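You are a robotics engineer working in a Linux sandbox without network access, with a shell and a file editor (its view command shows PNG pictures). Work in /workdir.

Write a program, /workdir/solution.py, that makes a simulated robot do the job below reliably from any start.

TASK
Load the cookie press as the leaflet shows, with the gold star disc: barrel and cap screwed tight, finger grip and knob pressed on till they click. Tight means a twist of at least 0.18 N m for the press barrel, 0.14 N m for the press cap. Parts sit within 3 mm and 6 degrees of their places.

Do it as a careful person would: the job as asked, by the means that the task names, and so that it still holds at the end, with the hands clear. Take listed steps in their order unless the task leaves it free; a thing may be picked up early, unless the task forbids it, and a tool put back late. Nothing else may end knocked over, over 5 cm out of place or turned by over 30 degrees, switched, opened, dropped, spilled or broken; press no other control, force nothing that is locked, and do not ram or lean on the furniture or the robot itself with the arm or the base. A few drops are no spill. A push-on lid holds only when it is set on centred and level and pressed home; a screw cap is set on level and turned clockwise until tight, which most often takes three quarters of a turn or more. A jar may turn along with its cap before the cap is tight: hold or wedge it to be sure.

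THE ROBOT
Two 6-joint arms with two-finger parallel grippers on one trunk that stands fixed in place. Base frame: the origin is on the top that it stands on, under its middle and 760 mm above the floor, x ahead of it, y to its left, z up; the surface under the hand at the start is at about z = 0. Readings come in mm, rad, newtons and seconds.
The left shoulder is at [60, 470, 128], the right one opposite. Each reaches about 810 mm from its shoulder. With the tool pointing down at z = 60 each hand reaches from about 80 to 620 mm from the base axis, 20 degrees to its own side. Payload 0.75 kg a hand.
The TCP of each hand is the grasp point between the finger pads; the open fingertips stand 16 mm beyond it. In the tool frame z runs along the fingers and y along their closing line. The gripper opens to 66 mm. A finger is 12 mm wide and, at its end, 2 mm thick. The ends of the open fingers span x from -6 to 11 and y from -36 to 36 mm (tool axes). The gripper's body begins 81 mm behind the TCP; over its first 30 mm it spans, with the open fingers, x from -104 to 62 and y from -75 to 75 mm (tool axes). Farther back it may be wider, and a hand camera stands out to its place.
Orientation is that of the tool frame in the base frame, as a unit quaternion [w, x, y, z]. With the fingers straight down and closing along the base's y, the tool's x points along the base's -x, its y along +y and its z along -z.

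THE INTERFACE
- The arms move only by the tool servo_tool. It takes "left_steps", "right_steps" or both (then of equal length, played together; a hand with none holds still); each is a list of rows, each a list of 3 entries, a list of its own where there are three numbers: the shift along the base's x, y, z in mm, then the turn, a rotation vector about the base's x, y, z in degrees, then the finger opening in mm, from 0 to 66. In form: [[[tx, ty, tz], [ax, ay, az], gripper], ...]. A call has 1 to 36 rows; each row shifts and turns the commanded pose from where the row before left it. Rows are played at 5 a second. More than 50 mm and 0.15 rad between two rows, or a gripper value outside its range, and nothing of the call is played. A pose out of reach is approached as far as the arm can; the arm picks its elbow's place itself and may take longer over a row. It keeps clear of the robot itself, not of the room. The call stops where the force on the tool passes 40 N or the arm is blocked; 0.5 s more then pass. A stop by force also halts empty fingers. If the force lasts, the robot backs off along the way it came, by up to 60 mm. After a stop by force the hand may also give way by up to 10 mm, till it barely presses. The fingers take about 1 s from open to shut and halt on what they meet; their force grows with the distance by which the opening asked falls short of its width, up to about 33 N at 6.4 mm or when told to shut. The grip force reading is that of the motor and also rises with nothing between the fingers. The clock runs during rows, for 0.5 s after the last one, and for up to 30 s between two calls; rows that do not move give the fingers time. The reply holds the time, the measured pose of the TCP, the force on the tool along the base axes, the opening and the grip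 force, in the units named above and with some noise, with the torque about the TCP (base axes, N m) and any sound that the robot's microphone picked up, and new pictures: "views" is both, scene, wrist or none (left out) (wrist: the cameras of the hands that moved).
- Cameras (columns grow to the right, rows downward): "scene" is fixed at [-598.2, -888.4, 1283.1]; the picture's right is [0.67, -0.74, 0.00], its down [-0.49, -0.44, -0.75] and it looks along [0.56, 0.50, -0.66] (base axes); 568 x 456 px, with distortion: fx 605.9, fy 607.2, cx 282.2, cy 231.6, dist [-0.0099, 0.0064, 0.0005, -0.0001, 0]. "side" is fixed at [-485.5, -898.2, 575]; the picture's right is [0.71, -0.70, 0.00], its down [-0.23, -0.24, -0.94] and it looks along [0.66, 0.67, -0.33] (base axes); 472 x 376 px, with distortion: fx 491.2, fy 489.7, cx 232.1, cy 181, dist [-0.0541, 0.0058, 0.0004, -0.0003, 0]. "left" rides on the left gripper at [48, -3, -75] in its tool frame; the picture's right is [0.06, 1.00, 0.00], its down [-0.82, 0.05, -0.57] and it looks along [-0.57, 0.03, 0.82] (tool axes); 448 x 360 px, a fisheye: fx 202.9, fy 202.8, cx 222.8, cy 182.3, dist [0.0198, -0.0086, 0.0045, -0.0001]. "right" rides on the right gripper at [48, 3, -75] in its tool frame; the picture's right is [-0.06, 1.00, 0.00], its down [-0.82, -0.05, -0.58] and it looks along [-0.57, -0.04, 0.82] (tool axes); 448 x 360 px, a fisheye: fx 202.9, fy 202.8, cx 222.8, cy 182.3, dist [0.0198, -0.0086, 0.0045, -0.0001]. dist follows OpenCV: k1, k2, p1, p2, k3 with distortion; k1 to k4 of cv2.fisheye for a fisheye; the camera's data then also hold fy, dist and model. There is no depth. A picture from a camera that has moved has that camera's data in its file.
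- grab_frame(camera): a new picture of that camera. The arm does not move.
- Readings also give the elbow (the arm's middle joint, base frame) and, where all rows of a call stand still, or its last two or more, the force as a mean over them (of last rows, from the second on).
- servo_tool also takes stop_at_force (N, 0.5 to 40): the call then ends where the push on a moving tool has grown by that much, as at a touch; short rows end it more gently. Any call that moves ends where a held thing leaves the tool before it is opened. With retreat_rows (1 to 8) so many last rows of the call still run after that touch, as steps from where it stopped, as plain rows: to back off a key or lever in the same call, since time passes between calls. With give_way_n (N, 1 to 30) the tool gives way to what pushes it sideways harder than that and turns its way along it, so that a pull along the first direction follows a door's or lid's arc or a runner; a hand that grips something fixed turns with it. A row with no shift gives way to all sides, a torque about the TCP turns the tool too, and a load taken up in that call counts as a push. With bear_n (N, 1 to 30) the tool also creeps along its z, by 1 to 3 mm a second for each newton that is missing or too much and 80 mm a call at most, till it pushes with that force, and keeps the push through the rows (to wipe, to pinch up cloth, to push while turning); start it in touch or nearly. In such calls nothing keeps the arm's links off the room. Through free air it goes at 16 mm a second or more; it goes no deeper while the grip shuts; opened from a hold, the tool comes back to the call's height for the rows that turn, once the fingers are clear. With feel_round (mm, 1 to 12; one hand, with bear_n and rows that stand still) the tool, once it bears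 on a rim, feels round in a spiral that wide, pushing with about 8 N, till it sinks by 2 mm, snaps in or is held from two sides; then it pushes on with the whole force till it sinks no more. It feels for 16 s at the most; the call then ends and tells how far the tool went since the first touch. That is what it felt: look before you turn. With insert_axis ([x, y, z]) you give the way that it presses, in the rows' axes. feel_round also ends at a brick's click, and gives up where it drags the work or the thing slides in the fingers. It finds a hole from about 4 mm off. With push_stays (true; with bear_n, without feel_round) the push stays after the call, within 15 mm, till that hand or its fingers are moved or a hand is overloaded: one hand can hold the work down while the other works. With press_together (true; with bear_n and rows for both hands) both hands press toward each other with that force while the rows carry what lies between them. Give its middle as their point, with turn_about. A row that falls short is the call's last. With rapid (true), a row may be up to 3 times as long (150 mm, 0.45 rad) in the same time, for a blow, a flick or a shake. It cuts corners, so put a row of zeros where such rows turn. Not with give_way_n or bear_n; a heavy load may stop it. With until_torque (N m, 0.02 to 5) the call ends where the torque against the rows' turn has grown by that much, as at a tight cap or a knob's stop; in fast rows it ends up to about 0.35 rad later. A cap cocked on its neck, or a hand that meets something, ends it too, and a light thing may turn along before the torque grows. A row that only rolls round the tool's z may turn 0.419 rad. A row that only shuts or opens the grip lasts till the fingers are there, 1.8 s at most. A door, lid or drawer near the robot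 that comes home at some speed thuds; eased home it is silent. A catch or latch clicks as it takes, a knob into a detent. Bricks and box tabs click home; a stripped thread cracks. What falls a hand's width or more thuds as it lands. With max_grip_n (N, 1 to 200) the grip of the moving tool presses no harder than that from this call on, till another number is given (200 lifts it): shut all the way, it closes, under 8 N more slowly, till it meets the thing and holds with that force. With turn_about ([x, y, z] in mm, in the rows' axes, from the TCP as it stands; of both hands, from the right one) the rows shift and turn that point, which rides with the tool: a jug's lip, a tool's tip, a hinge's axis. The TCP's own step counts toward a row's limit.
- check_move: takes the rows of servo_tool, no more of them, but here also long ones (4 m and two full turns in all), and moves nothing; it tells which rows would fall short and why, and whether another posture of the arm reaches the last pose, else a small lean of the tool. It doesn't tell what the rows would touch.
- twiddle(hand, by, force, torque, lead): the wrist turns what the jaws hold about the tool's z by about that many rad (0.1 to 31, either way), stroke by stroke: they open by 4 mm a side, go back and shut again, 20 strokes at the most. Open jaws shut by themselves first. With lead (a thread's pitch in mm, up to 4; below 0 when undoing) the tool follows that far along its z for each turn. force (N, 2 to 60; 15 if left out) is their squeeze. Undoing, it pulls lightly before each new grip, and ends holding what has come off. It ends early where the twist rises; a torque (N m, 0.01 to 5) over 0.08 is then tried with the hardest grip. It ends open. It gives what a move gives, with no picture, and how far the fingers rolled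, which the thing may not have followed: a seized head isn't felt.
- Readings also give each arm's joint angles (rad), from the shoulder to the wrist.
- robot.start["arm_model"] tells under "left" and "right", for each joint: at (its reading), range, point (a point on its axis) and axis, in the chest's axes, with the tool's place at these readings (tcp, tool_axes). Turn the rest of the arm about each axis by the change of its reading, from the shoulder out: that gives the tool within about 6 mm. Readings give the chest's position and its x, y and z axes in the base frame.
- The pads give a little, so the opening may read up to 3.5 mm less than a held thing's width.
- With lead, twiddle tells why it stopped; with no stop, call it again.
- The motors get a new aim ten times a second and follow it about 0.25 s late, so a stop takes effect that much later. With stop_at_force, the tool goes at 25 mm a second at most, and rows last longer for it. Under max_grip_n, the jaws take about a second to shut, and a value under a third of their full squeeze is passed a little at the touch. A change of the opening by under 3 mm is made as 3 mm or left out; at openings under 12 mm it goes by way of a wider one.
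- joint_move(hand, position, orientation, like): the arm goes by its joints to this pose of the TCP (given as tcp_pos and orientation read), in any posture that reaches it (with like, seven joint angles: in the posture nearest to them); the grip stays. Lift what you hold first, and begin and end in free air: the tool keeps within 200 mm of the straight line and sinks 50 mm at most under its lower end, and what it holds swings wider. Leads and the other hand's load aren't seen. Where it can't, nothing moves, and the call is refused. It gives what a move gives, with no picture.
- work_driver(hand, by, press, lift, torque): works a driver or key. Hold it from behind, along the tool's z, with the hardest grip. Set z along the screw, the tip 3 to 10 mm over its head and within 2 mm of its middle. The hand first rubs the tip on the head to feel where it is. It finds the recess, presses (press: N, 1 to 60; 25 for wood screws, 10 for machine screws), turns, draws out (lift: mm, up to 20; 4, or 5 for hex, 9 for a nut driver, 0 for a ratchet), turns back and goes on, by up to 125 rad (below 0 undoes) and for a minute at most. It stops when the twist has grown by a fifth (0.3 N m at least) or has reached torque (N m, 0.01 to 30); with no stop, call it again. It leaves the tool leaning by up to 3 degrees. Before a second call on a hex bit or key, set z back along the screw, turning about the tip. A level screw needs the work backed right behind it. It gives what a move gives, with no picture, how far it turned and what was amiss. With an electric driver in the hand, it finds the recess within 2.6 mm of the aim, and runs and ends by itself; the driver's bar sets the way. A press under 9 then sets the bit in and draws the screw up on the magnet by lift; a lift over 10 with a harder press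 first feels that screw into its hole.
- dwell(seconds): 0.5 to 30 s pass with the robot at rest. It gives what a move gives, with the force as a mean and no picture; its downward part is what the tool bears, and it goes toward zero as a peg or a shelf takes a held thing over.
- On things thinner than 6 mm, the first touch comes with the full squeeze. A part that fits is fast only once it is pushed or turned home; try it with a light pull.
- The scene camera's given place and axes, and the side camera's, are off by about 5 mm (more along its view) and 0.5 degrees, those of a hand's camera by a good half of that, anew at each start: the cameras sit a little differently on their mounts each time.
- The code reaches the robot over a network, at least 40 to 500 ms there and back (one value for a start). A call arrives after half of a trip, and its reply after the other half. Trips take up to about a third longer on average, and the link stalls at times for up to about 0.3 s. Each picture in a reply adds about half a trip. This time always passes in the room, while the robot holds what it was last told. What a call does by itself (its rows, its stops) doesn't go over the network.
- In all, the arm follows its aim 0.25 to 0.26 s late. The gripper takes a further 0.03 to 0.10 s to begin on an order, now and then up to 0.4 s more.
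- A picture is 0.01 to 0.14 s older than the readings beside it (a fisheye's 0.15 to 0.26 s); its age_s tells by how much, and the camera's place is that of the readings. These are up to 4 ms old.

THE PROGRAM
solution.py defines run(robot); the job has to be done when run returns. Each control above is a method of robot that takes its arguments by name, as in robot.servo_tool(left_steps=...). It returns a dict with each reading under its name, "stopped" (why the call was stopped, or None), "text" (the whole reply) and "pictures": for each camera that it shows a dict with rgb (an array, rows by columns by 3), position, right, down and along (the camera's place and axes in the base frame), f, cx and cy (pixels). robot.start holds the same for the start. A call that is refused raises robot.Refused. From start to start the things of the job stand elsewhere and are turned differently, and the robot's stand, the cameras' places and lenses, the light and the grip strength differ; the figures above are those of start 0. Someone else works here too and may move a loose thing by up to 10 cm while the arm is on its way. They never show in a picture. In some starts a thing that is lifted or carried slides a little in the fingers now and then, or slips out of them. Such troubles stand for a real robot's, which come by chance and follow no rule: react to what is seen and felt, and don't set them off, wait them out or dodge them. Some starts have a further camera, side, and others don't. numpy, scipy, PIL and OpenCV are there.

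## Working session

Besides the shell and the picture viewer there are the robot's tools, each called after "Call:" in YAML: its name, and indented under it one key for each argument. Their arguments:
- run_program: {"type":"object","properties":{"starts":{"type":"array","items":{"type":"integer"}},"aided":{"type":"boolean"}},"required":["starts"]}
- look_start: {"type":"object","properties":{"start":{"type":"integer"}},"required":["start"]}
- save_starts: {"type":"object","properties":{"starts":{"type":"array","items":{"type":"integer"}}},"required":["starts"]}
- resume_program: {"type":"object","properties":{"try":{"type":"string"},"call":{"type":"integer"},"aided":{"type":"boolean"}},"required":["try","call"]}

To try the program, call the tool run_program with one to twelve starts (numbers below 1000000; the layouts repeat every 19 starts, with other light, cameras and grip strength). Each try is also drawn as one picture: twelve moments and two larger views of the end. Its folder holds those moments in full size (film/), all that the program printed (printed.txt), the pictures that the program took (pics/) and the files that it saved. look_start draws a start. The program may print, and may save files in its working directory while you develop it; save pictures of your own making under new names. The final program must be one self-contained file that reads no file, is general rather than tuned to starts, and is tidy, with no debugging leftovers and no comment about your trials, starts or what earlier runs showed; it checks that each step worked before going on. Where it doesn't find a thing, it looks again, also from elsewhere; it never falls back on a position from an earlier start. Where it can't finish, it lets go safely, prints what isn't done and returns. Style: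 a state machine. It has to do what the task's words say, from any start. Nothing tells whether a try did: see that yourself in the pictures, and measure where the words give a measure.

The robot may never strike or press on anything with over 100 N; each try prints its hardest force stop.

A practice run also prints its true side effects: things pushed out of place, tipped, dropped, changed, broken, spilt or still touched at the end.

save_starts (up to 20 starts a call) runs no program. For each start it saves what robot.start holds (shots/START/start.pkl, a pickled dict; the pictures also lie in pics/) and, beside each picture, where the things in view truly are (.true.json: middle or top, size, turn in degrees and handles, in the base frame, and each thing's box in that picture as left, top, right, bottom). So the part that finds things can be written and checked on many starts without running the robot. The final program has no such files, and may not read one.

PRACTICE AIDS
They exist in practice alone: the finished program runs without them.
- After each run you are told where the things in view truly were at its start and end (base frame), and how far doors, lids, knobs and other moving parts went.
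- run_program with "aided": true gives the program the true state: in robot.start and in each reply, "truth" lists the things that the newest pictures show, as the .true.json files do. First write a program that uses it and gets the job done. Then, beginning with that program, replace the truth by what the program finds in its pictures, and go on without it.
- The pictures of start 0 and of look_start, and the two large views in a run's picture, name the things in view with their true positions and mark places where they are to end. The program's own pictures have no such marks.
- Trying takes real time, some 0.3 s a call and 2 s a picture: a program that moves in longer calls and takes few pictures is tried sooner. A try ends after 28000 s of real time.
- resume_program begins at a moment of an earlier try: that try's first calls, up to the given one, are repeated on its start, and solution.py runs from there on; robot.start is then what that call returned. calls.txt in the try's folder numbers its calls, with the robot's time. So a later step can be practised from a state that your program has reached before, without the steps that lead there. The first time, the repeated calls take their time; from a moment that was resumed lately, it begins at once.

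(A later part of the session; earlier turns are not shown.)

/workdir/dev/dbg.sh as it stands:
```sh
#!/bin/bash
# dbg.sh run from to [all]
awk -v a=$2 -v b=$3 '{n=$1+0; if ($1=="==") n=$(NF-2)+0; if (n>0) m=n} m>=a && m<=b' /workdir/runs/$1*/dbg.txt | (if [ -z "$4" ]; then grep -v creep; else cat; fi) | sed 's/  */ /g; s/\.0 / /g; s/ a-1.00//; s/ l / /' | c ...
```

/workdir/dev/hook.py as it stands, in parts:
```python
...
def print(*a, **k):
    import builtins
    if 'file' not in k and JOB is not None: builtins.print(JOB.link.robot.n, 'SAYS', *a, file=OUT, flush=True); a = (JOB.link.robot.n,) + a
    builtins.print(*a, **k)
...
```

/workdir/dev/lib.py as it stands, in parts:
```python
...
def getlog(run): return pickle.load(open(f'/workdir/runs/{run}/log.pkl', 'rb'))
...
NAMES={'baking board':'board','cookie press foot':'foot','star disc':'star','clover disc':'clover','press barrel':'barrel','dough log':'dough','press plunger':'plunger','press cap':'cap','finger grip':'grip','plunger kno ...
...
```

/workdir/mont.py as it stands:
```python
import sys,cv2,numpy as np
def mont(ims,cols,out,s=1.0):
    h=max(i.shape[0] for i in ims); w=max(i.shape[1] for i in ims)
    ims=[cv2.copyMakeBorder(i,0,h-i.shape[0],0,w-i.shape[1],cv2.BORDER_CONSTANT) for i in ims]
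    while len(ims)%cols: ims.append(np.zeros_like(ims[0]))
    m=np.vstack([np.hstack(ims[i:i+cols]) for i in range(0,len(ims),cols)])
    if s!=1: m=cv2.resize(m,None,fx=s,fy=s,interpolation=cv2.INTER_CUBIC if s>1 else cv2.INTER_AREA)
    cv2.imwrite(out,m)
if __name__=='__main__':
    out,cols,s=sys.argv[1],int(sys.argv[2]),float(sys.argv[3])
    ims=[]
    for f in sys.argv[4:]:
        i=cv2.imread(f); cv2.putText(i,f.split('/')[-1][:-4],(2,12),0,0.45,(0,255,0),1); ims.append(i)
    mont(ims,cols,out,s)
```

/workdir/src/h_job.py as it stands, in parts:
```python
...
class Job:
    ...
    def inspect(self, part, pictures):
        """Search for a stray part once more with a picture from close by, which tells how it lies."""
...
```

```bash
cd /workdir/dev; cat > t41.py <<'E'
from lib import *
log=getlog(sys.argv[1]); last={}
for i,(n,k,r) in enumerate(log):
    for t in r.get('truth',[]):
        if t['name'] not in NAMES:
            c=np.array(t['centre']); o=last.get(t['name'])
            if o is None or abs(o[1]-c).max()>1.5: print(i,t['name'],c,t['yaw'],t['tilt'],t.get('size'),'prev seen',o and o[0])
            last[t['name']]=(i,c)
E
OMP_NUM_THREADS=1 python3 t41.py 024_start108; cd ..; dev/dbg.sh 024_start108 186 270 | cut -c1-150
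```

```text
186 grip 0 6 force 3.5 F [2 -0.4 2.8] Tz 0.02 w 37 
187 look dough [245.7 298.8 11.9] t0.1 a0.80 (true [242 302 12] y-84 t0) barrel [217.6 100.5 26.1] t0.1 (true [216 104 26] y23 t0) rel [2.8 -0.1 70.7 
188 glide [247 297 111] [0.1 -0.6 1.4] yaw -48 lean 0 F [1.5 -0.3 -4.1] Tz -0.03 w 37 
189 look dough [245.6 298.8 40.4] t0.8 a0.87 (true [241 303 40] y-84 t1) barrel [217.6 100.5 26.1] t0.1 (true [216 104 26] y23 t0) rel [2.4 -0.2 70.7 
== CARRY dough t 265 call 189 cpu 26
190 glide [247 298 136] [0.4 -0.1 0.2] yaw -48 lean 0 F [0.5 1.1 -4.4] Tz 0.00 w 37 
190 SAYS INJECT dough
191 grip 66 force 0.1 F [0.5 -0.4 -4.0] Tz -0.01 w 66 
192 glide [248 295 199] [-1.1 1.2 -1.2] yaw -48 lean 0 F [0.1 -0.3 -3.5] Tz 0.00 w 66 
193 grip 0 force 25.8 F [1.3 -1.9 -1.7] Tz 0.02 w 0 
193 SAYS Setback: the dough fell out of the fingers.
== RECOVER dough t 275 call 193 cpu 26
194 grip 0 force 25.6 F [0.6 -1.5 -1.4] Tz 0.00 w 0 
195 grip 66 force 0 F [0.8 -1.7 -1.8] Tz -0.01 w 66 
196 glide [247 295 220] [0.2 -0 0.1] yaw -48 lean 1 F [0.1 -0.2 -3.2] Tz 0.00 w 66 
197 grip 66 force 0.1 F [0.4 -0.8 -3.1] Tz 0.00 w 66 
== SURVEY dough t 280 call 197 cpu 26
199 look 
201 look 
203 look 
205 look dough [268.2 349.4 33.0] t90 a0.95 (true [303 350 3] y87 t90) 
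207 look 
== PLAN dough t 301 call 207 cpu 33
== PICK dough t 309 call 208 cpu 44
210 look dough [267.4 348.8 33.0] t90 a0.93 (true [303 350 3] y87 t90) 
211 glide [316 344 81] [0.9 1.3 -1.6] yaw -3 lean 15 F [-0.2 -2.3 3.8] Tz 0.13 w 66 
212 look dough [268.1 348.8 33.0] t90 a0.83 (true [303 350 3] y87 t90) 
222 look dough [268.2 348.9 33.0] t90 a0.92 (true [303 350 3] y87 t90) 
223 grip 0 6 force 5.9 F [-0.8 -1.9 1.2] Tz -0.01 w 36 
224 look dough [267.9 349 33.1] t90.2 a0.91 (true [303 351 3] y87 t90) barrel [217.8 100.4 26.0] t0.1 (true [216 104 26] y23 t0) rel [50.3 0.1 -1.4 -5
225 glide [317 348 73] [-0.1 -1.8 1.4] yaw -4 lean 15 F [0.2 -1.5 -5.8] Tz -0.02 w 35.8 
226 look dough [268 350.5 62.2] t90.7 a0.93 (true [303 352 31] y87 t90) barrel [217.8 100.4 26.0] t0.1 (true [216 104 26] y23 t0) rel [50.2 0.1 -1.5 -
== STAND dough t 340 call 226 cpu 45
228 look dough [255 341.6 64.3] t93.2 a0.92 (true [281 321 30] y49 t93) barrel [217.8 100.5 26.0] t0.1 (true [216 104 26] y23 t0) rel [50.3 0.1 -1.5 -
230 look dough [258 320.4 63.1] t90.2 a0.92 (true [264 286 33] y16 t89) barrel [217.8 100.5 26.0] t0.1 (true [216 104 26] y23 t0) rel [50.2 0.1 -1.7 -
244 grip 66 force 0 F [1.8 -0.3 1.7] Tz 0.04 w 65.8 
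== RECOVER dough t 361 call 244 cpu 47
245 grip 66 force 0 F [1 -0.6 1.3] Tz -0.01 w 65.8 
246 glide [268 268 202] [0.6 3.5 -1.7] yaw -75 lean 15 F [0.1 -1.1 -3.1] Tz 0.01 w 65.8 
247 grip 66 force 0.2 F [-0.3 -0.4 -3.2] Tz 0.03 w 65.8 
== SURVEY dough t 366 call 247 cpu 47
249 look 
251 look 
253 look 
255 look dough [256.4 317.7 33.0] t90 a0.78 (true [264 284 3] y15 t90) 
257 look 
== PLAN dough t 386 call 257 cpu 54
== PICK dough t 392 call 258 cpu 65
260 look dough [257.6 317.7 33.0] t90 a0.75 (true [264 284 3] y15 t90) 
261 glide [274 259 74] [-1.1 0.3 0.1] yaw -74 lean 40 F [1.2 -0.5 1.8] Tz 0.00 w 65.8 
262 look dough [257.7 317.8 33.0] t90 a0.82 (true [264 284 3] y15 t90) 
269 look dough [257.6 317.8 32.9] t90 a0.83 (true [264 284 3] y15 t90) 
270 grip 0 6 force 4.4 F [0.2 -0.6 2.0] Tz 0.03 w 36.2 Traceback (most recent call last):
  File "/workdir/dev/t41.py", line 7, in <module>
    if o is None or abs(o[1]-c).max()>1.5: print(i,t['name'],c,t['yaw'],t['tilt'],t.get('size'),'prev seen',o and o[0])
                                                               ~^^^^^^^
KeyError: 'yaw'
```

```bash
cd /workdir/dev; sed -i "s/t\['yaw'\],t\['tilt'\]/t.get('yaw'),t.get('tilt')/" t41.py; OMP_NUM_THREADS=1 python3 t41.py 024_start108
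```

```text
0 wire bail [315. 466. 299.] None None None prev seen None
0 glass water bottle [315. 466. 153.] 27.0 0 [86.0, 86.0, 305.0] prev seen None
0 cup of rice [ 386. -477.   26.] 7.0 0 [165.0, 78.0, 52.0] prev seen None
0 cream jug [ 556. -547.   73.] -153.0 0 [173.0, 120.0, 145.0] prev seen None
0 orange half [ 339. -347.   28.] 7.0 9 [72.0, 72.0, 35.0] prev seen None
0 glass globe vase [489. 447. 122.] 7.0 0 [246.0, 240.0, 245.0] prev seen None
0 walnut [ 360. -610.   23.] -143.0 0 [40.0, 32.0, 32.0] prev seen None
0 walnut [ 398. -627.   23.] 97.0 0 [40.0, 32.0, 32.0] prev seen 0
1 walnut [ 360. -610.   23.] -143.0 0 [40.0, 32.0, 32.0] prev seen 0
1 walnut [ 398. -627.   23.] 97.0 0 [40.0, 32.0, 32.0] prev seen 1
1 orange half [ 395. -305.   28.] 7.0 9 [72.0, 72.0, 35.0] prev seen 1
2 orange half [ 339. -347.   28.] 7.0 9 [72.0, 72.0, 35.0] prev seen 1
2 orange half [ 331. -277.   28.] 7.0 9 [72.0, 72.0, 35.0] prev seen 2
2 fruit plate [ 355. -310.   11.] 7.0 0 [210.0, 210.0, 22.0] prev seen None
2 orange half [ 395. -305.   28.] 7.0 9 [72.0, 72.0, 35.0] prev seen 2
2 walnut [ 360. -610.   23.] -143.0 0 [40.0, 32.0, 32.0] prev seen 1
3 orange half [ 339. -347.   28.] 7.0 9 [72.0, 72.0, 35.0] prev seen 2
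3 orange half [ 331. -277.   28.] 7.0 9 [72.0, 72.0, 35.0] prev seen 3
3 orange half [ 395. -305.   28.] 7.0 9 [72.0, 72.0, 35.0] prev seen 3
3 nut bowl [ 374. -630.   21.] 7.0 0 [160.0, 156.0, 42.0] prev seen None
4 orange half [ 339. -347.   28.] 7.0 9 [72.0, 72.0, 35.0] prev seen 3
4 orange half [ 331. -277.   28.] 7.0 9 [72.0, 72.0, 35.0] prev seen 4
4 orange half [ 395. -305.   28.] 7.0 9 [72.0, 72.0, 35.0] prev seen 4
5 orange half [ 339. -347.   28.] 7.0 9 [72.0, 72.0, 35.0] prev seen 4
5 orange half [ 331. -277.   28.] 7.0 9 [72.0, 72.0, 35.0] prev seen 5
5 orange half [ 395. -305.   28.] 7.0 9 [72.0, 72.0, 35.0] prev seen 5
6 orange half [ 339. -347.   28.] 7.0 9 [72.0, 72.0, 35.0] prev seen 5
6 orange half [ 331. -277.   28.] 7.0 9 [72.0, 72.0, 35.0] prev seen 6
6 orange half [ 395. -305.   28.] 7.0 9 [72.0, 72.0, 35.0] prev seen 6
7 orange half [ 339. -347.   28.] 7.0 9 [72.0, 72.0, 35.0] prev seen 6
7 orange half [ 331. -277.   28.] 7.0 9 [72.0, 72.0, 35.0] prev seen 7
7 orange half [ 395. -305.   28.] 7.0 9 [72.0, 72.0, 35.0] prev seen 7
8 orange half [ 339. -347.   28.] 7.0 9 [72.0, 72.0, 35.0] prev seen 7
8 orange half [ 331. -277.   28.] 7.0 9 [72.0, 72.0, 35.0] prev seen 8
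8 orange half [ 395. -305.   28.] 7.0 9 [72.0, 72.0, 35.0] prev seen 8
9 orange half [ 339. -347.   28.] 7.0 9 [72.0, 72.0, 35.0] prev seen 8
9 orange half [ 331. -277.   28.] 7.0 9 [72.0, 72.0, 35.0] prev seen 9
9 orange half [ 395. -305.   28.] 7.0 9 [72.0, 72.0, 35.0] prev seen 9
10 orange half [ 339. -347.   28.] 7.0 9 [72.0, 72.0, 35.0] prev seen 9
10 orange half [ 331. -277.   28.] 7.0 9 [72.0, 72.0, 35.0] prev seen 10
10 orange half [ 395. -305.   28.] 7.0 9 [72.0, 72.0, 35.0] prev seen 10
11 orange half [ 339. -347.   28.] 7.0 9 [72.0, 72.0, 35.0] prev seen 10
11 orange half [ 331. -277.   28.] 7.0 9 [72.0, 72.0, 35.0] prev seen 11
11 orange half [ 395. -305.   28.] 7.0 9 [72.0, 72.0, 35.0] prev seen 11
12 orange half [ 339. -347.   28.] 7.0 9 [72.0, 72.0, 35.0] prev seen 11
12 orange half [ 331. -277.   28.] 7.0 9 [72.0, 72.0, 35.0] prev seen 12
12 orange half [ 395. -305.   28.] 7.0 9 [72.0, 72.0, 35.0] prev seen 12
13 orange half [ 339. -347.   28.] 7.0 9 [72.0, 72.0, 35.0] prev seen 12
13 orange half [ 331. -277.   28.] 7.0 9 [72.0, 72.0, 35.0] prev seen 13
13 orange half [ 395. -305.   28.] 7.0 9 [72.0, 72.0, 35.0] prev seen 13
14 orange half [ 331. -277.   28.] 7.0 9 [72.0, 72.0, 35.0] prev seen 13
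14 orange half [ 395. -305.   28.] 7.0 9 [72.0, 72.0, 35.0] prev seen 14
14 orange half [ 339. -347.   28.] 7.0 9 [72.0, 72.0, 35.0] prev seen 14
15 orange half [ 331. -277.   28.] 7.0 9 [72.0, 72.0, 35.0] prev seen 14
15 orange half [ 395. -305.   28.] 7.0 9 [72.0, 72.0, 35.0] prev seen 15
15 orange half [ 339. -347.   28.] 7.0 9 [72.0, 72.0, 35.0] prev seen 15
16 orange half [ 331. -277.   28.] 7.0 9 [72.0, 72.0, 35.0] prev seen 16
16 orange half [ 395. -305.   28.] 7.0 9 [72.0, 72.0, 35.0] prev seen 16
17 orange half [ 339. -347.   28.] 7.0 9 [72.0, 72.0, 35.0] prev seen 16
17 orange half [ 331. -277.   28.] 7.0 9 [72.0, 72.0, 35.0] prev seen 17
17 orange half [ 395. -305.   28.] 7.0 9 [72.0, 72.0, 35.0] prev seen 17
18 orange half [ 339. -347.   28.] 7.0 9 [72.0, 72.0, 35.0] prev seen 17
18 orange half [ 331. -277.   28.] 7.0 9 [72.0, 72.0, 35.0] prev seen 18
18 orange half [ 395. -305.   28.] 7.0 9 [72.0, 72.0, 35.0] prev seen 18
19 orange half [ 339. -347.   28.] 7.0 9 [72.0, 72.0, 35.0] prev seen 18
19 orange half [ 331. -277.   28.] 7.0 9 [72.0, 72.0, 35.0] prev seen 19
19 orange half [ 395. -305.   28.] 7.0 9 [72.0, 72.0, 35.0] prev seen 19
20 orange half [ 339. -347.   28.] 7.0 9 [72.0, 72.0, 35.0] prev seen 19
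20 orange half [ 331. -277.   28.] 7.0 9 [72.0, 72.0, 35.0] prev seen 20
20 orange half [ 395. -305.   28.] 7.0 9 [72.0, 72.0, 35.0] prev seen 20
21 orange half [ 339. -347.   28.] 7.0 9 [72.0, 72.0, 35.0] prev seen 20
21 orange half [ 331. -277.   28.] 7.0 9 [72.0, 72.0, 35.0] prev seen 21
21 orange half [ 395. -305.   28.] 7.0 9 [72.0, 72.0, 35.0] prev seen 21
22 orange half [ 339. -347.   28.] 7.0 9 [72.0, 72.0, 35.0] prev seen 21
22 orange half [ 331. -277.   28.] 7.0 9 [72.0, 72.0, 35.0] prev seen 22
22 orange half [ 395. -305.   28.] 7.0 9 [72.0, 72.0, 35.0] prev seen 22
23 orange half [ 339. -347.   28.] 7.0 9 [72.0, 72.0, 35.0] prev seen 22
23 orange half [ 331. -277.   28.] 7.0 9 [72.0, 72.0, 35.0] prev seen 23
23 orange half [ 395. -305.   28.] 7.0 9 [72.0, 72.0, 35.0] prev seen 23
24 orange half [ 339. -347.   28.] 7.0 9 [72.0, 72.0, 35.0] prev seen 23
24 orange half [ 331. -277.   28.] 7.0 9 [72.0, 72.0, 35.0] prev seen 24
24 orange half [ 395. -305.   28.] 7.0 9 [72.0, 72.0, 35.0] prev seen 24
25 orange half [ 339. -347.   28.] 7.0 9 [72.0, 72.0, 35.0] prev seen 24
25 orange half [ 331. -277.   28.] 7.0 9 [72.0, 72.0, 35.0] prev seen 25
25 orange half [ 395. -305.   28.] 7.0 9 [72.0, 72.0, 35.0] prev seen 25
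26 orange half [ 339. -347.   28.] 7.0 9 [72.0, 72.0, 35.0] prev seen 25
26 orange half [ 331. -277.   28.] 7.0 9 [72.0, 72.0, 35.0] prev seen 26
26 orange half [ 395. -305.   28.] 7.0 9 [72.0, 72.0, 35.0] prev seen 26
27 orange half [ 339. -347.   28.] 7.0 9 [72.0, 72.0, 35.0] prev seen 26
27 orange half [ 331. -277.   28.] 7.0 9 [72.0, 72.0, 35.0] prev seen 27
27 orange half [ 395. -305.   28.] 7.0 9 [72.0, 72.0, 35.0] prev seen 27
28 orange half [ 339. -347.   28.] 7.0 9 [72.0, 72.0, 35.0] prev seen 27
28 orange half [ 331. -277.   28.] 7.0 9 [72.0, 72.0, 35.0] prev seen 28
28 orange half [ 395. -305.   28.] 7.0 9 [72.0, 72.0, 35.0] prev seen 28
29 orange half [ 339. -347.   28.] 7.0 9 [72.0, 72.0, 35.0] prev seen 28
29 orange half [ 331. -277.   28.] 7.0 9 [72.0, 72.0, 35.0] prev seen 29
29 orange half [ 395. -305.   28.] 7.0 9 [72.0, 72.0, 35.0] prev seen 29
30 orange half [ 339. -347.   28.] 7.0 9 [72.0, 72.0, 35.0] prev seen 29
30 orange half [ 331. -277.   28.] 7.0 9 [72.0, 72.0, 35.0] prev seen 30
30 orange half [ 395. -305.   28.] 7.0 9 [72.0, 72.0, 35.0] prev seen 30
31 orange half [ 339. -347.   28.] 7.0 9 [72.0, 72.0, 35.0] prev seen 30
31 orange half [ 331. -277.   28.] 7.0 9 [72.0, 72.0, 35.0] prev seen 31
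31 orange half [ 395. -305.   28.] 7.0 9 [72.0, 72.0, 35.0] prev seen 31
32 orange half [ 339. -347.   28.] 7.0 9 [72.0, 72.0, 35.0] prev seen 31
32 orange half [ 331. -277.   28.] 7.0 9 [72.0, 72.0, 35.0] prev seen 32
32 orange half [ 395. -305.   28.] 7.0 9 [72.0, 72.0, 35.0] prev seen 32
33 orange half [ 339. -347.   28.] 7.0 9 [72.0, 72.0, 35.0] prev seen 32
33 orange half [ 331. -277.   28.] 7.0 9 [72.0, 72.0, 35.0] prev seen 33
33 orange half [ 395. -305.   28.] 7.0 9 [72.0, 72.0, 35.0] prev seen 33
34 orange half [ 339. -347.   28.] 7.0 9 [72.0, 72.0, 35.0] prev seen 33
34 orange half [ 331. -277.   28.] 7.0 9 [72.0, 72.0, 35.0] prev seen 34
34 orange half [ 395. -305.   28.] 7.0 9 [72.0, 72.0, 35.0] prev seen 34
35 orange half [ 339. -347.   28.] 7.0 9 [72.0, 72.0, 35.0] prev seen 34
35 orange half [ 331. -277.   28.] 7.0 9 [72.0, 72.0, 35.0] prev seen 35
35 orange half [ 395. -305.   28.] 7.0 9 [72.0, 72.0, 35.0] prev seen 35
36 orange half [ 339. -347.   28.] 7.0 9 [72.0, 72.0, 35.0] prev seen 35
36 orange half [ 331. -277.   28.] 7.0 9 [72.0, 72.0, 35.0] prev seen 36
36 orange half [ 395. -305.   28.] 7.0 9 [72.0, 72.0, 35.0] prev seen 36
37 orange half [ 339. -347.   28.] 7.0 9 [72.0, 72.0, 35.0] prev seen 36
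37 orange half [ 331. -277.   28.] 7.0 9 [72.0, 72.0, 35.0] prev seen 37
37 orange half [ 395. -305.   28.] 7.0 9 [72.0, 72.0, 35.0] prev seen 37
38 orange half [ 339. -347.   28.] 7.0 9 [72.0, 72.0, 35.0] prev seen 37
38 orange half [ 331. -277.   28.] 7.0 9 [72.0, 72.0, 35.0] prev seen 38
38 orange half [ 395. -305.   28.] 7.0 9 [72.0, 72.0, 35.0] prev seen 38
39 orange half [ 339. -347.   28.] 7.0 9 [72.0, 72.0, 35.0] prev seen 38
39 orange half [ 331. -277.   28.] 7.0 9 [72.0, 72.0, 35.0] prev seen 39
39 orange half [ 395. -305.   28.] 7.0 9 [72.0, 72.0, 35.0] prev seen 39
40 orange half [ 339. -347.   28.] 7.0 9 [72.0, 72.0, 35.0] prev seen 39
40 orange half [ 331. -277.   28.] 7.0 9 [72.0, 72.0, 35.0] prev seen 40
40 orange half [ 395. -305.   28.] 7.0 9 [72.0, 72.0, 35.0] prev seen 40
41 orange half [ 339. -347.   28.] 7.0 9 [72.0, 72.0, 35.0] prev seen 40
41 orange half [ 331. -277.   28.] 7.0 9 [72.0, 72.0, 35.0] prev seen 41
41 orange half [ 395. -305.   28.] 7.0 9 [72.0, 72.0, 35.0] prev seen 41
42 orange half [ 339. -347.   28.] 7.0 9 [72.0, 72.0, 35.0] prev seen 41
42 orange half [ 331. -277.   28.] 7.0 9 [72.0, 72.0, 35.0] prev seen 42
42 orange half [ 395. -305.   28.] 7.0 9 [72.0, 72.0, 35.0] prev seen 42
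43 orange half [ 339. -347.   28.] 7.0 9 [72.0, 72.0, 35.0] prev seen 42
43 orange half [ 331. -277.   28.] 7.0 9 [72.0, 72.0, 35.0] prev seen 43
43 orange half [ 395. -305.   28.] 7.0 9 [72.0, 72.0, 35.0] prev seen 43
44 orange half [ 339. -347.   28.] 7.0 9 [72.0, 72.0, 35.0] prev seen 43
44 orange half [ 331. -277.   28.] 7.0 9 [72.0, 72.0, 35.0] prev seen 44
44 orange half [ 395. -305.   28.] 7.0 9 [72.0, 72.0, 35.0] prev seen 44
45 orange half [ 339. -347.   28.] 7.0 9 [72.0, 72.0, 35.0] prev seen 44
45 orange half [ 331. -277.   28.] 7.0 9 [72.0, 72.0, 35.0] prev seen 45
45 orange half [ 395. -305.   28.] 7.0 9 [72.0, 72.0, 35.0] prev seen 45
46 orange half [ 339. -347.   28.] 7.0 9 [72.0, 72.0, 35.0] prev seen 45
46 orange half [ 331. -277.   28.] 7.0 9 [72.0, 72.0, 35.0] prev seen 46
46 orange half [ 395. -305.   28.] 7.0 9 [72.0, 72.0, 35.0] prev seen 46
47 orange half [ 339. -347.   28.] 7.0 9 [72.0, 72.0, 35.0] prev seen 46
47 orange half [ 331. -277.   28.] 7.0 9 [72.0, 72.0, 35.0] prev seen 47
47 orange half [ 395. -305.   28.] 7.0 9 [72.0, 72.0, 35.0] prev seen 47
48 orange half [ 339. -347.   28.] 7.0 9 [72.0, 72.0, 35.0] prev seen 47
48 orange half [ 331. -277.   28.] 7.0 9 [72.0, 72.0, 35.0] prev seen 48
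48 orange half [ 395. -305.   28.] 7.0 9 [72.0, 72.0, 35.0] prev seen 48
49 orange half [ 339. -347.   28.] 7.0 9 [72.0, 72.0, 35.0] prev seen 48
49 orange half [ 331. -277.   28.] 7.0 9 [72.0, 72.0, 35.0] prev seen 49
49 orange half [ 395. -305.   28.] 7.0 9 [72.0, 72.0, 35.0] prev seen 49
50 orange half [ 339. -347.   28.] 7.0 9 [72.0, 72.0, 35.0] prev seen 49
50 orange half [ 331. -277.   28.] 7.0 9 [72.0, 72.0, 35.0] prev seen 50
50 orange half [ 395. -305.   28.] 7.0 9 [72.0, 72.0, 35.0] prev seen 50
51 orange half [ 339. -347.   28.] 7.0 9 [72.0, 72.0, 35.0] prev seen 50
51 orange half [ 331. -277.   28.] 7.0 9 [72.0, 72.0, 35.0] prev seen 51
51 orange half [ 395. -305.   28.] 7.0 9 [72.0, 72.0, 35.0] prev seen 51
52 orange half [ 339. -347.   28.] 7.0 9 [72.0, 72.0, 35.0] prev seen 51
52 orange half [ 331. -277.   28.] 7.0 9 [72.0, 72.0, 35.0] prev seen 52
52 orange half [ 395. -305.   28.] 7.0 9 [72.0, 72.0, 35.0] prev seen 52
53 orange half [ 339. -347.   28.] 7.0 9 [72.0, 72.0, 35.0] prev seen 52
53 orange half [ 331. -277.   28.] 7.0 9 [72.0, 72.0, 35.0] prev seen 53
53 orange half [ 395. -305.   28.] 7.0 9 [72.0, 72.0, 35.0] prev seen 53
54 orange half [ 339. -347.   28.] 7.0 9 [72.0, 72.0, 35.0] prev seen 53
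54 orange half [ 331. -277.   28.] 7.0 9 [72.0, 72.0, 35.0] prev seen 54
54 orange half [ 395. -305.   28.] 7.0 9 [72.0, 72.0, 35.0] prev seen 54
55 orange half [ 339. -347.   28.] 7.0 9 [72.0, 72.0, 35.0] prev seen 54
55 orange half [ 331. -277.   28.] 7.0 9 [72.0, 72.0, 35.0] prev seen 55
55 orange half [ 395. -305.   28.] 7.0 9 [72.0, 72.0, 35.0] prev seen 55
56 orange half [ 339. -347.   28.] 7.0 9 [72.0, 72.0, 35.0] prev seen 55
56 orange half [ 331. -277.   28.] 7.0 9 [72.0, 72.0, 35.0] prev seen 56
56 orange half [ 395. -305.   28.] 7.0 9 [72.0, 72.0, 35.0] prev seen 56
57 orange half [ 339. -347.   28.] 7.0 9 [72.0, 72.0, 35.0] prev seen 56
57 orange half [ 331. -277.   28.] 7.0 9 [72.0, 72.0, 35.0] prev seen 57
57 orange half [ 395. -305.   28.] 7.0 9 [72.0, 72.0, 35.0] prev seen 57
58 orange half [ 339. -347.   28.] 7.0 9 [72.0, 72.0, 35.0] prev seen 57
58 orange half [ 331. -277.   28.] 7.0 9 [72.0, 72.0, 35.0] prev seen 58
58 orange half [ 395. -305.   28.] 7.0 9 [72.0, 72.0, 35.0] prev seen 58
59 orange half [ 339. -347.   28.] 7.0 9 [72.0, 72.0, 35.0] prev seen 58
59 orange half [ 331. -277.   28.] 7.0 9 [72.0, 72.0, 35.0] prev seen 59
59 orange half [ 395. -305.   28.] 7.0 9 [72.0, 72.0, 35.0] prev seen 59
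60 orange half [ 339. -347.   28.] 7.0 9 [72.0, 72.0, 35.0] prev seen 59
60 orange half [ 331. -277.   28.] 7.0 9 [72.0, 72.0, 35.0] prev seen 60
60 orange half [ 395. -305.   28.] 7.0 9 [72.0, 72.0, 35.0] prev seen 60
61 orange half [ 339. -347.   28.] 7.0 9 [72.0, 72.0, 35.0] prev seen 60
61 orange half [ 331. -277.   28.] 7.0 9 [72.0, 72.0, 35.0] prev seen 61
61 orange half [ 395. -305.   28.] 7.0 9 [72.0, 72.0, 35.0] prev seen 61
62 orange half [ 339. -347.   28.] 7.0 9 [72.0, 72.0, 35.0] prev seen 61
62 orange half [ 331. -277.   28.] 7.0 9 [72.0, 72.0, 35.0] prev seen 62
62 orange half [ 395. -305.   28.] 7.0 9 [72.0, 72.0, 35.0] prev seen 62
63 orange half [ 339. -347.   28.] 7.0 9 [72.0, 72.0, 35.0] prev seen 62
63 orange half [ 331. -277.   28.] 7.0 9 [72.0, 72.0, 35.0] prev seen 63
63 orange half [ 395. -305.   28.] 7.0 9 [72.0, 72.0, 35.0] prev seen 63
64 orange half [ 339. -347.   28.] 7.0 9 [72.0, 72.0, 35.0] prev seen 63
64 orange half [ 331. -277.   28.] 7.0 9 [72.0, 72.0, 35.0] prev seen 64
64 orange half [ 395. -305.   28.] 7.0 9 [72.0, 72.0, 35.0] prev seen 64
65 orange half [ 339. -347.   28.] 7.0 9 [72.0, 72.0, 35.0] prev seen 64
65 orange half [ 331. -277.   28.] 7.0 9 [72.0, 72.0, 35.0] prev seen 65
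65 orange half [ 395. -305.   28.] 7.0 9 [72.0, 72.0, 35.0] prev seen 65
66 orange half [ 339. -347.   28.] 7.0 9 [72.0, 72.0, 35.0] prev seen 65
66 orange half [ 331. -277.   28.] 7.0 9 [72.0, 72.0, 35.0] prev seen 66
< truncated lines 208-4727 >
...ev seen 1584
1585 orange half [ 331. -277.   28.] 7.0 9 [72.0, 72.0, 35.0] prev seen 1585
1585 orange half [ 395. -305.   28.] 7.0 9 [72.0, 72.0, 35.0] prev seen 1585
1586 orange half [ 339. -347.   28.] 7.0 9 [72.0, 72.0, 35.0] prev seen 1585
1586 orange half [ 331. -277.   28.] 7.0 9 [72.0, 72.0, 35.0] prev seen 1586
1586 orange half [ 395. -305.   28.] 7.0 9 [72.0, 72.0, 35.0] prev seen 1586
1587 orange half [ 339. -347.   28.] 7.0 9 [72.0, 72.0, 35.0] prev seen 1586
1587 orange half [ 331. -277.   28.] 7.0 9 [72.0, 72.0, 35.0] prev seen 1587
1587 orange half [ 395. -305.   28.] 7.0 9 [72.0, 72.0, 35.0] prev seen 1587
1588 orange half [ 339. -347.   28.] 7.0 9 [72.0, 72.0, 35.0] prev seen 1587
1588 orange half [ 331. -277.   28.] 7.0 9 [72.0, 72.0, 35.0] prev seen 1588
1588 orange half [ 395. -305.   28.] 7.0 9 [72.0, 72.0, 35.0] prev seen 1588
1589 orange half [ 339. -347.   28.] 7.0 9 [72.0, 72.0, 35.0] prev seen 1588
1589 orange half [ 331. -277.   28.] 7.0 9 [72.0, 72.0, 35.0] prev seen 1589
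1589 orange half [ 395. -305.   28.] 7.0 9 [72.0, 72.0, 35.0] prev seen 1589
1590 orange half [ 339. -347.   28.] 7.0 9 [72.0, 72.0, 35.0] prev seen 1589
1590 orange half [ 331. -277.   28.] 7.0 9 [72.0, 72.0, 35.0] prev seen 1590
1590 orange half [ 395. -305.   28.] 7.0 9 [72.0, 72.0, 35.0] prev seen 1590
1591 orange half [ 339. -347.   28.] 7.0 9 [72.0, 72.0, 35.0] prev seen 1590
1591 orange half [ 331. -277.   28.] 7.0 9 [72.0, 72.0, 35.0] prev seen 1591
1591 orange half [ 395. -305.   28.] 7.0 9 [72.0, 72.0, 35.0] prev seen 1591
1592 orange half [ 339. -347.   28.] 7.0 9 [72.0, 72.0, 35.0] prev seen 1591
1592 orange half [ 331. -277.   28.] 7.0 9 [72.0, 72.0, 35.0] prev seen 1592
1592 orange half [ 395. -305.   28.] 7.0 9 [72.0, 72.0, 35.0] prev seen 1592
1593 orange half [ 339. -347.   28.] 7.0 9 [72.0, 72.0, 35.0] prev seen 1592
1593 orange half [ 331. -277.   28.] 7.0 9 [72.0, 72.0, 35.0] prev seen 1593
1593 orange half [ 395. -305.   28.] 7.0 9 [72.0, 72.0, 35.0] prev seen 1593
1594 orange half [ 339. -347.   28.] 7.0 9 [72.0, 72.0, 35.0] prev seen 1593
1594 orange half [ 331. -277.   28.] 7.0 9 [72.0, 72.0, 35.0] prev seen 1594
1594 orange half [ 395. -305.   28.] 7.0 9 [72.0, 72.0, 35.0] prev seen 1594
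1595 orange half [ 339. -347.   28.] 7.0 9 [72.0, 72.0, 35.0] prev seen 1594
1595 orange half [ 331. -277.   28.] 7.0 9 [72.0, 72.0, 35.0] prev seen 1595
1595 orange half [ 395. -305.   28.] 7.0 9 [72.0, 72.0, 35.0] prev seen 1595
1596 orange half [ 339. -347.   28.] 7.0 9 [72.0, 72.0, 35.0] prev seen 1595
1596 orange half [ 331. -277.   28.] 7.0 9 [72.0, 72.0, 35.0] prev seen 1596
1596 orange half [ 395. -305.   28.] 7.0 9 [72.0, 72.0, 35.0] prev seen 1596
1597 orange half [ 339. -347.   28.] 7.0 9 [72.0, 72.0, 35.0] prev seen 1596
1597 orange half [ 331. -277.   28.] 7.0 9 [72.0, 72.0, 35.0] prev seen 1597
1597 orange half [ 395. -305.   28.] 7.0 9 [72.0, 72.0, 35.0] prev seen 1597
1598 orange half [ 339. -347.   28.] 7.0 9 [72.0, 72.0, 35.0] prev seen 1597
1598 orange half [ 331. -277.   28.] 7.0 9 [72.0, 72.0, 35.0] prev seen 1598
1598 orange half [ 395. -305.   28.] 7.0 9 [72.0, 72.0, 35.0] prev seen 1598
1599 orange half [ 339. -347.   28.] 7.0 9 [72.0, 72.0, 35.0] prev seen 1598
1599 orange half [ 331. -277.   28.] 7.0 9 [72.0, 72.0, 35.0] prev seen 1599
1599 orange half [ 395. -305.   28.] 7.0 9 [72.0, 72.0, 35.0] prev seen 1599
1600 orange half [ 339. -347.   28.] 7.0 9 [72.0, 72.0, 35.0] prev seen 1599
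1600 orange half [ 331. -277.   28.] 7.0 9 [72.0, 72.0, 35.0] prev seen 1600
1600 orange half [ 395. -305.   28.] 7.0 9 [72.0, 72.0, 35.0] prev seen 1600
1601 orange half [ 339. -347.   28.] 7.0 9 [72.0, 72.0, 35.0] prev seen 1600
1601 orange half [ 331. -277.   28.] 7.0 9 [72.0, 72.0, 35.0] prev seen 1601
1601 orange half [ 395. -305.   28.] 7.0 9 [72.0, 72.0, 35.0] prev seen 1601
1602 orange half [ 339. -347.   28.] 7.0 9 [72.0, 72.0, 35.0] prev seen 1601
1602 orange half [ 331. -277.   28.] 7.0 9 [72.0, 72.0, 35.0] prev seen 1602
1602 orange half [ 395. -305.   28.] 7.0 9 [72.0, 72.0, 35.0] prev seen 1602
1603 orange half [ 339. -347.   28.] 7.0 9 [72.0, 72.0, 35.0] prev seen 1602
1603 orange half [ 331. -277.   28.] 7.0 9 [72.0, 72.0, 35.0] prev seen 1603
1603 orange half [ 395. -305.   28.] 7.0 9 [72.0, 72.0, 35.0] prev seen 1603
1604 orange half [ 339. -347.   28.] 7.0 9 [72.0, 72.0, 35.0] prev seen 1603
1604 orange half [ 331. -277.   28.] 7.0 9 [72.0, 72.0, 35.0] prev seen 1604
1604 orange half [ 395. -305.   28.] 7.0 9 [72.0, 72.0, 35.0] prev seen 1604
1605 orange half [ 339. -347.   28.] 7.0 9 [72.0, 72.0, 35.0] prev seen 1604
1605 orange half [ 331. -277.   28.] 7.0 9 [72.0, 72.0, 35.0] prev seen 1605
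1605 orange half [ 395. -305.   28.] 7.0 9 [72.0, 72.0, 35.0] prev seen 1605
1606 orange half [ 339. -347.   28.] 7.0 9 [72.0, 72.0, 35.0] prev seen 1605
1606 orange half [ 331. -277.   28.] 7.0 9 [72.0, 72.0, 35.0] prev seen 1606
1606 orange half [ 395. -305.   28.] 7.0 9 [72.0, 72.0, 35.0] prev seen 1606
1607 orange half [ 339. -347.   28.] 7.0 9 [72.0, 72.0, 35.0] prev seen 1606
1607 orange half [ 331. -277.   28.] 7.0 9 [72.0, 72.0, 35.0] prev seen 1607
1607 orange half [ 395. -305.   28.] 7.0 9 [72.0, 72.0, 35.0] prev seen 1607
1608 orange half [ 339. -347.   28.] 7.0 9 [72.0, 72.0, 35.0] prev seen 1607
1608 orange half [ 331. -277.   28.] 7.0 9 [72.0, 72.0, 35.0] prev seen 1608
1608 orange half [ 395. -305.   28.] 7.0 9 [72.0, 72.0, 35.0] prev seen 1608
1609 orange half [ 339. -347.   28.] 7.0 9 [72.0, 72.0, 35.0] prev seen 1608
1609 orange half [ 331. -277.   28.] 7.0 9 [72.0, 72.0, 35.0] prev seen 1609
1609 orange half [ 395. -305.   28.] 7.0 9 [72.0, 72.0, 35.0] prev seen 1609
1610 orange half [ 339. -347.   28.] 7.0 9 [72.0, 72.0, 35.0] prev seen 1609
1610 orange half [ 331. -277.   28.] 7.0 9 [72.0, 72.0, 35.0] prev seen 1610
1610 orange half [ 395. -305.   28.] 7.0 9 [72.0, 72.0, 35.0] prev seen 1610
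1611 orange half [ 339. -347.   28.] 7.0 9 [72.0, 72.0, 35.0] prev seen 1610
1611 orange half [ 331. -277.   28.] 7.0 9 [72.0, 72.0, 35.0] prev seen 1611
1611 orange half [ 395. -305.   28.] 7.0 9 [72.0, 72.0, 35.0] prev seen 1611
1612 orange half [ 339. -347.   28.] 7.0 9 [72.0, 72.0, 35.0] prev seen 1611
1612 orange half [ 331. -277.   28.] 7.0 9 [72.0, 72.0, 35.0] prev seen 1612
1612 orange half [ 395. -305.   28.] 7.0 9 [72.0, 72.0, 35.0] prev seen 1612
1613 orange half [ 339. -347.   28.] 7.0 9 [72.0, 72.0, 35.0] prev seen 1612
1613 orange half [ 331. -277.   28.] 7.0 9 [72.0, 72.0, 35.0] prev seen 1613
1613 orange half [ 395. -305.   28.] 7.0 9 [72.0, 72.0, 35.0] prev seen 1613
1614 orange half [ 339. -347.   28.] 7.0 9 [72.0, 72.0, 35.0] prev seen 1613
1614 orange half [ 331. -277.   28.] 7.0 9 [72.0, 72.0, 35.0] prev seen 1614
1614 orange half [ 395. -305.   28.] 7.0 9 [72.0, 72.0, 35.0] prev seen 1614
1615 orange half [ 339. -347.   28.] 7.0 9 [72.0, 72.0, 35.0] prev seen 1614
1615 orange half [ 331. -277.   28.] 7.0 9 [72.0, 72.0, 35.0] prev seen 1615
1615 orange half [ 395. -305.   28.] 7.0 9 [72.0, 72.0, 35.0] prev seen 1615
1616 orange half [ 339. -347.   28.] 7.0 9 [72.0, 72.0, 35.0] prev seen 1615
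1616 orange half [ 331. -277.   28.] 7.0 9 [72.0, 72.0, 35.0] prev seen 1616
1616 orange half [ 395. -305.   28.] 7.0 9 [72.0, 72.0, 35.0] prev seen 1616
1617 orange half [ 339. -347.   28.] 7.0 9 [72.0, 72.0, 35.0] prev seen 1616
1617 orange half [ 331. -277.   28.] 7.0 9 [72.0, 72.0, 35.0] prev seen 1617
1617 orange half [ 395. -305.   28.] 7.0 9 [72.0, 72.0, 35.0] prev seen 1617
1618 orange half [ 339. -347.   28.] 7.0 9 [72.0, 72.0, 35.0] prev seen 1617
1618 orange half [ 331. -277.   28.] 7.0 9 [72.0, 72.0, 35.0] prev seen 1618
1618 orange half [ 395. -305.   28.] 7.0 9 [72.0, 72.0, 35.0] prev seen 1618
1619 orange half [ 339. -347.   28.] 7.0 9 [72.0, 72.0, 35.0] prev seen 1618
1619 orange half [ 331. -277.   28.] 7.0 9 [72.0, 72.0, 35.0] prev seen 1619
1619 orange half [ 395. -305.   28.] 7.0 9 [72.0, 72.0, 35.0] prev seen 1619
1620 orange half [ 339. -347.   28.] 7.0 9 [72.0, 72.0, 35.0] prev seen 1619
1620 orange half [ 331. -277.   28.] 7.0 9 [72.0, 72.0, 35.0] prev seen 1620
1620 orange half [ 395. -305.   28.] 7.0 9 [72.0, 72.0, 35.0] prev seen 1620
1621 orange half [ 339. -347.   28.] 7.0 9 [72.0, 72.0, 35.0] prev seen 1620
1621 orange half [ 331. -277.   28.] 7.0 9 [72.0, 72.0, 35.0] prev seen 1621
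1621 orange half [ 395. -305.   28.] 7.0 9 [72.0, 72.0, 35.0] prev seen 1621
1622 orange half [ 339. -347.   28.] 7.0 9 [72.0, 72.0, 35.0] prev seen 1621
1622 orange half [ 331. -277.   28.] 7.0 9 [72.0, 72.0, 35.0] prev seen 1622
1622 orange half [ 395. -305.   28.] 7.0 9 [72.0, 72.0, 35.0] prev seen 1622
1623 orange half [ 339. -347.   28.] 7.0 9 [72.0, 72.0, 35.0] prev seen 1622
1623 orange half [ 331. -277.   28.] 7.0 9 [72.0, 72.0, 35.0] prev seen 1623
1623 orange half [ 395. -305.   28.] 7.0 9 [72.0, 72.0, 35.0] prev seen 1623
1624 orange half [ 339. -347.   28.] 7.0 9 [72.0, 72.0, 35.0] prev seen 1623
1624 orange half [ 331. -277.   28.] 7.0 9 [72.0, 72.0, 35.0] prev seen 1624
1624 orange half [ 395. -305.   28.] 7.0 9 [72.0, 72.0, 35.0] prev seen 1624
1625 orange half [ 339. -347.   28.] 7.0 9 [72.0, 72.0, 35.0] prev seen 1624
1625 orange half [ 331. -277.   28.] 7.0 9 [72.0, 72.0, 35.0] prev seen 1625
1625 orange half [ 395. -305.   28.] 7.0 9 [72.0, 72.0, 35.0] prev seen 1625
1626 orange half [ 339. -347.   28.] 7.0 9 [72.0, 72.0, 35.0] prev seen 1625
1626 orange half [ 331. -277.   28.] 7.0 9 [72.0, 72.0, 35.0] prev seen 1626
1626 orange half [ 395. -305.   28.] 7.0 9 [72.0, 72.0, 35.0] prev seen 1626
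1627 orange half [ 339. -347.   28.] 7.0 9 [72.0, 72.0, 35.0] prev seen 1626
1627 orange half [ 331. -277.   28.] 7.0 9 [72.0, 72.0, 35.0] prev seen 1627
1627 orange half [ 395. -305.   28.] 7.0 9 [72.0, 72.0, 35.0] prev seen 1627
1628 orange half [ 339. -347.   28.] 7.0 9 [72.0, 72.0, 35.0] prev seen 1627
1628 orange half [ 331. -277.   28.] 7.0 9 [72.0, 72.0, 35.0] prev seen 1628
1628 orange half [ 395. -305.   28.] 7.0 9 [72.0, 72.0, 35.0] prev seen 1628
1629 orange half [ 339. -347.   28.] 7.0 9 [72.0, 72.0, 35.0] prev seen 1628
1629 orange half [ 331. -277.   28.] 7.0 9 [72.0, 72.0, 35.0] prev seen 1629
1629 orange half [ 395. -305.   28.] 7.0 9 [72.0, 72.0, 35.0] prev seen 1629
1630 orange half [ 339. -347.   28.] 7.0 9 [72.0, 72.0, 35.0] prev seen 1629
1630 orange half [ 331. -277.   28.] 7.0 9 [72.0, 72.0, 35.0] prev seen 1630
1630 orange half [ 395. -305.   28.] 7.0 9 [72.0, 72.0, 35.0] prev seen 1630
1631 orange half [ 339. -347.   28.] 7.0 9 [72.0, 72.0, 35.0] prev seen 1630
1631 orange half [ 331. -277.   28.] 7.0 9 [72.0, 72.0, 35.0] prev seen 1631
1631 orange half [ 395. -305.   28.] 7.0 9 [72.0, 72.0, 35.0] prev seen 1631
1632 orange half [ 339. -347.   28.] 7.0 9 [72.0, 72.0, 35.0] prev seen 1631
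1632 orange half [ 331. -277.   28.] 7.0 9 [72.0, 72.0, 35.0] prev seen 1632
1632 orange half [ 395. -305.   28.] 7.0 9 [72.0, 72.0, 35.0] prev seen 1632
1633 orange half [ 339. -347.   28.] 7.0 9 [72.0, 72.0, 35.0] prev seen 1632
1633 orange half [ 331. -277.   28.] 7.0 9 [72.0, 72.0, 35.0] prev seen 1633
1633 orange half [ 395. -305.   28.] 7.0 9 [72.0, 72.0, 35.0] prev seen 1633
1634 orange half [ 339. -347.   28.] 7.0 9 [72.0, 72.0, 35.0] prev seen 1633
1634 orange half [ 331. -277.   28.] 7.0 9 [72.0, 72.0, 35.0] prev seen 1634
1634 orange half [ 395. -305.   28.] 7.0 9 [72.0, 72.0, 35.0] prev seen 1634
1635 orange half [ 339. -347.   28.] 7.0 9 [72.0, 72.0, 35.0] prev seen 1634
1635 orange half [ 331. -277.   28.] 7.0 9 [72.0, 72.0, 35.0] prev seen 1635
1635 orange half [ 395. -305.   28.] 7.0 9 [72.0, 72.0, 35.0] prev seen 1635
1636 orange half [ 339. -347.   28.] 7.0 9 [72.0, 72.0, 35.0] prev seen 1635
1636 orange half [ 331. -277.   28.] 7.0 9 [72.0, 72.0, 35.0] prev seen 1636
1636 orange half [ 395. -305.   28.] 7.0 9 [72.0, 72.0, 35.0] prev seen 1636
1637 orange half [ 339. -347.   28.] 7.0 9 [72.0, 72.0, 35.0] prev seen 1636
1637 orange half [ 331. -277.   28.] 7.0 9 [72.0, 72.0, 35.0] prev seen 1637
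1637 orange half [ 395. -305.   28.] 7.0 9 [72.0, 72.0, 35.0] prev seen 1637
1638 orange half [ 339. -347.   28.] 7.0 9 [72.0, 72.0, 35.0] prev seen 1637
1638 orange half [ 331. -277.   28.] 7.0 9 [72.0, 72.0, 35.0] prev seen 1638
1638 orange half [ 395. -305.   28.] 7.0 9 [72.0, 72.0, 35.0] prev seen 1638
1639 orange half [ 339. -347.   28.] 7.0 9 [72.0, 72.0, 35.0] prev seen 1638
1639 orange half [ 331. -277.   28.] 7.0 9 [72.0, 72.0, 35.0] prev seen 1639
1639 orange half [ 395. -305.   28.] 7.0 9 [72.0, 72.0, 35.0] prev seen 1639
1640 orange half [ 339. -347.   28.] 7.0 9 [72.0, 72.0, 35.0] prev seen 1639
1640 orange half [ 331. -277.   28.] 7.0 9 [72.0, 72.0, 35.0] prev seen 1640
1640 orange half [ 395. -305.   28.] 7.0 9 [72.0, 72.0, 35.0] prev seen 1640
1641 orange half [ 339. -347.   28.] 7.0 9 [72.0, 72.0, 35.0] prev seen 1640
1641 orange half [ 331. -277.   28.] 7.0 9 [72.0, 72.0, 35.0] prev seen 1641
1641 orange half [ 395. -305.   28.] 7.0 9 [72.0, 72.0, 35.0] prev seen 1641
1642 orange half [ 339. -347.   28.] 7.0 9 [72.0, 72.0, 35.0] prev seen 1641
1642 orange half [ 331. -277.   28.] 7.0 9 [72.0, 72.0, 35.0] prev seen 1642
1642 orange half [ 395. -305.   28.] 7.0 9 [72.0, 72.0, 35.0] prev seen 1642
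1643 orange half [ 339. -347.   28.] 7.0 9 [72.0, 72.0, 35.0] prev seen 1642
1643 orange half [ 331. -277.   28.] 7.0 9 [72.0, 72.0, 35.0] prev seen 1643
1643 orange half [ 395. -305.   28.] 7.0 9 [72.0, 72.0, 35.0] prev seen 1643
1644 orange half [ 339. -347.   28.] 7.0 9 [72.0, 72.0, 35.0] prev seen 1643
1644 orange half [ 331. -277.   28.] 7.0 9 [72.0, 72.0, 35.0] prev seen 1644
1644 orange half [ 395. -305.   28.] 7.0 9 [72.0, 72.0, 35.0] prev seen 1644
1645 orange half [ 339. -347.   28.] 7.0 9 [72.0, 72.0, 35.0] prev seen 1644
1645 orange half [ 331. -277.   28.] 7.0 9 [72.0, 72.0, 35.0] prev seen 1645
1645 orange half [ 395. -305.   28.] 7.0 9 [72.0, 72.0, 35.0] prev seen 1645
1646 orange half [ 339. -347.   28.] 7.0 9 [72.0, 72.0, 35.0] prev seen 1645
1646 orange half [ 331. -277.   28.] 7.0 9 [72.0, 72.0, 35.0] prev seen 1646
1646 orange half [ 395. -305.   28.] 7.0 9 [72.0, 72.0, 35.0] prev seen 1646
1647 orange half [ 339. -347.   28.] 7.0 9 [72.0, 72.0, 35.0] prev seen 1646
1647 orange half [ 331. -277.   28.] 7.0 9 [72.0, 72.0, 35.0] prev seen 1647
1647 orange half [ 395. -305.   28.] 7.0 9 [72.0, 72.0, 35.0] prev seen 1647
1648 orange half [ 339. -347.   28.] 7.0 9 [72.0, 72.0, 35.0] prev seen 1647
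1648 orange half [ 331. -277.   28.] 7.0 9 [72.0, 72.0, 35.0] prev seen 1648
1648 orange half [ 395. -305.   28.] 7.0 9 [72.0, 72.0, 35.0] prev seen 1648
1649 orange half [ 339. -347.   28.] 7.0 9 [72.0, 72.0, 35.0] prev seen 1648
1649 orange half [ 331. -277.   28.] 7.0 9 [72.0, 72.0, 35.0] prev seen 1649
1649 orange half [ 395. -305.   28.] 7.0 9 [72.0, 72.0, 35.0] prev seen 1649
```

```bash
cd /workdir/dev; sed -i "s/if t\['name'\] not in NAMES:/if 'bottle' in t['name'] or 'vase' in t['name']:/" t41.py; OMP_NUM_THREADS=1 python3 t41.py 024_start108 | head -12; cd ..; dev/dbg.sh 024_start108 271 300 | cut -c1-130 | head -20
```

```text
0 glass water bottle [315. 466. 153.] 27.0 0 [86.0, 86.0, 305.0] prev seen None
0 glass globe vase [489. 447. 122.] 7.0 0 [246.0, 240.0, 245.0] prev seen None
207 bottle stopper [315. 466. 305.] 27.0 0 [34.0, 34.0, 27.0] prev seen None
211 glass water bottle [315. 470. 153.] 27.0 1 [86.0, 86.0, 305.0] prev seen 210
225 glass water bottle [314. 473. 153.] 24.0 1 [86.0, 86.0, 305.0] prev seen 224
293 bottle stopper [314. 472. 305.] 24.0 0 [34.0, 34.0, 27.0] prev seen 209
271 look dough [257.4 318 32.7] t89.8 a0.88 (true [264 284 3] y16 t90) barrel [217.8 100.4 26.0] t0.1 (true [216 104 26] y23 t0) r
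272 glide [272 262 67] [1 -1 0.9] yaw -74 lean 40 F [-0.3 -0.1 -4.4] Tz -0.03 w 36.2 
273 look dough [255.6 319.1 59.1] t88.1 a0.80 (true [263 285 30] y19 t88) barrel [217.8 100.4 26.0] t0.1 (true [216 104 26] y23 t0
== STAND dough t 421 call 273 cpu 67
275 look dough [255.6 318.4 82.1] t88.1 a0.89 (true [263 284 53] y19 t88) barrel [217.8 100.4 26.0] t0.1 (true [216 104 26] y23 t0
278 look dough [266.7 279.1 43.8] t1.3 a0.87 (true [264 283 43] y-128 t1) barrel [217.8 100.4 26.0] t0.1 (true [216 104 26] y23 t0
291 grip 66 force 0.2 F [-0.1 0.6 1.2] Tz 0.09 w 65.5 
== RECOVER dough t 446 call 291 cpu 69
292 grip 66 force 0 F [-0.7 -0.6 2.3] Tz 0.09 w 65.5 
293 glide [270 274 201] [-1.6 1.1 -1.1] yaw 96 lean 47 F [-0.3 0.4 -2.9] Tz -0.04 w 65.5 
294 grip 66 force 0 F [-0.9 -1.2 -2.5] Tz -0.04 w 65.5 
== SURVEY dough t 451 call 294 cpu 69
296 look 
298 look 
300 look 
```

```bash
cd /workdir; cat dev/sub.py; python3 - <<'E'
import sys; sys.path.insert(0,'/workdir/dev')
from sub import *
import inspect
print(inspect.signature(sub))
E
grep -n "step.lean\|\.lean\b" src/*.py dev/sim.py dev/t32.py dev/e1[1-4].py
```

```text
def sub(f,*pairs):
    f='/workdir/'+f; s=open(f).read()
    for a,b in zip(pairs[::2],pairs[1::2]):
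        assert a in s,(f,a); s=s.replace(a,b)
    open(f,'w').write(s)
def between(f,a,b,new):
    f='/workdir/'+f; s=open(f).read(); i=s.index(a); j=s.index(b,i) if b else len(s)
    open(f,'w').write(s[:i]+new+s[j:])
(f, *pairs)
src/g_plan.py:180:        for lean in np.arange(0, step.lean + 1, 10) * DEG if tilt(part.pose) < 35 * DEG else ():
src/g_plan.py:193:                           for lean in (0, step.lean / 2)).cost + apart(spot, part.place) / 50 for spot in spots]
```

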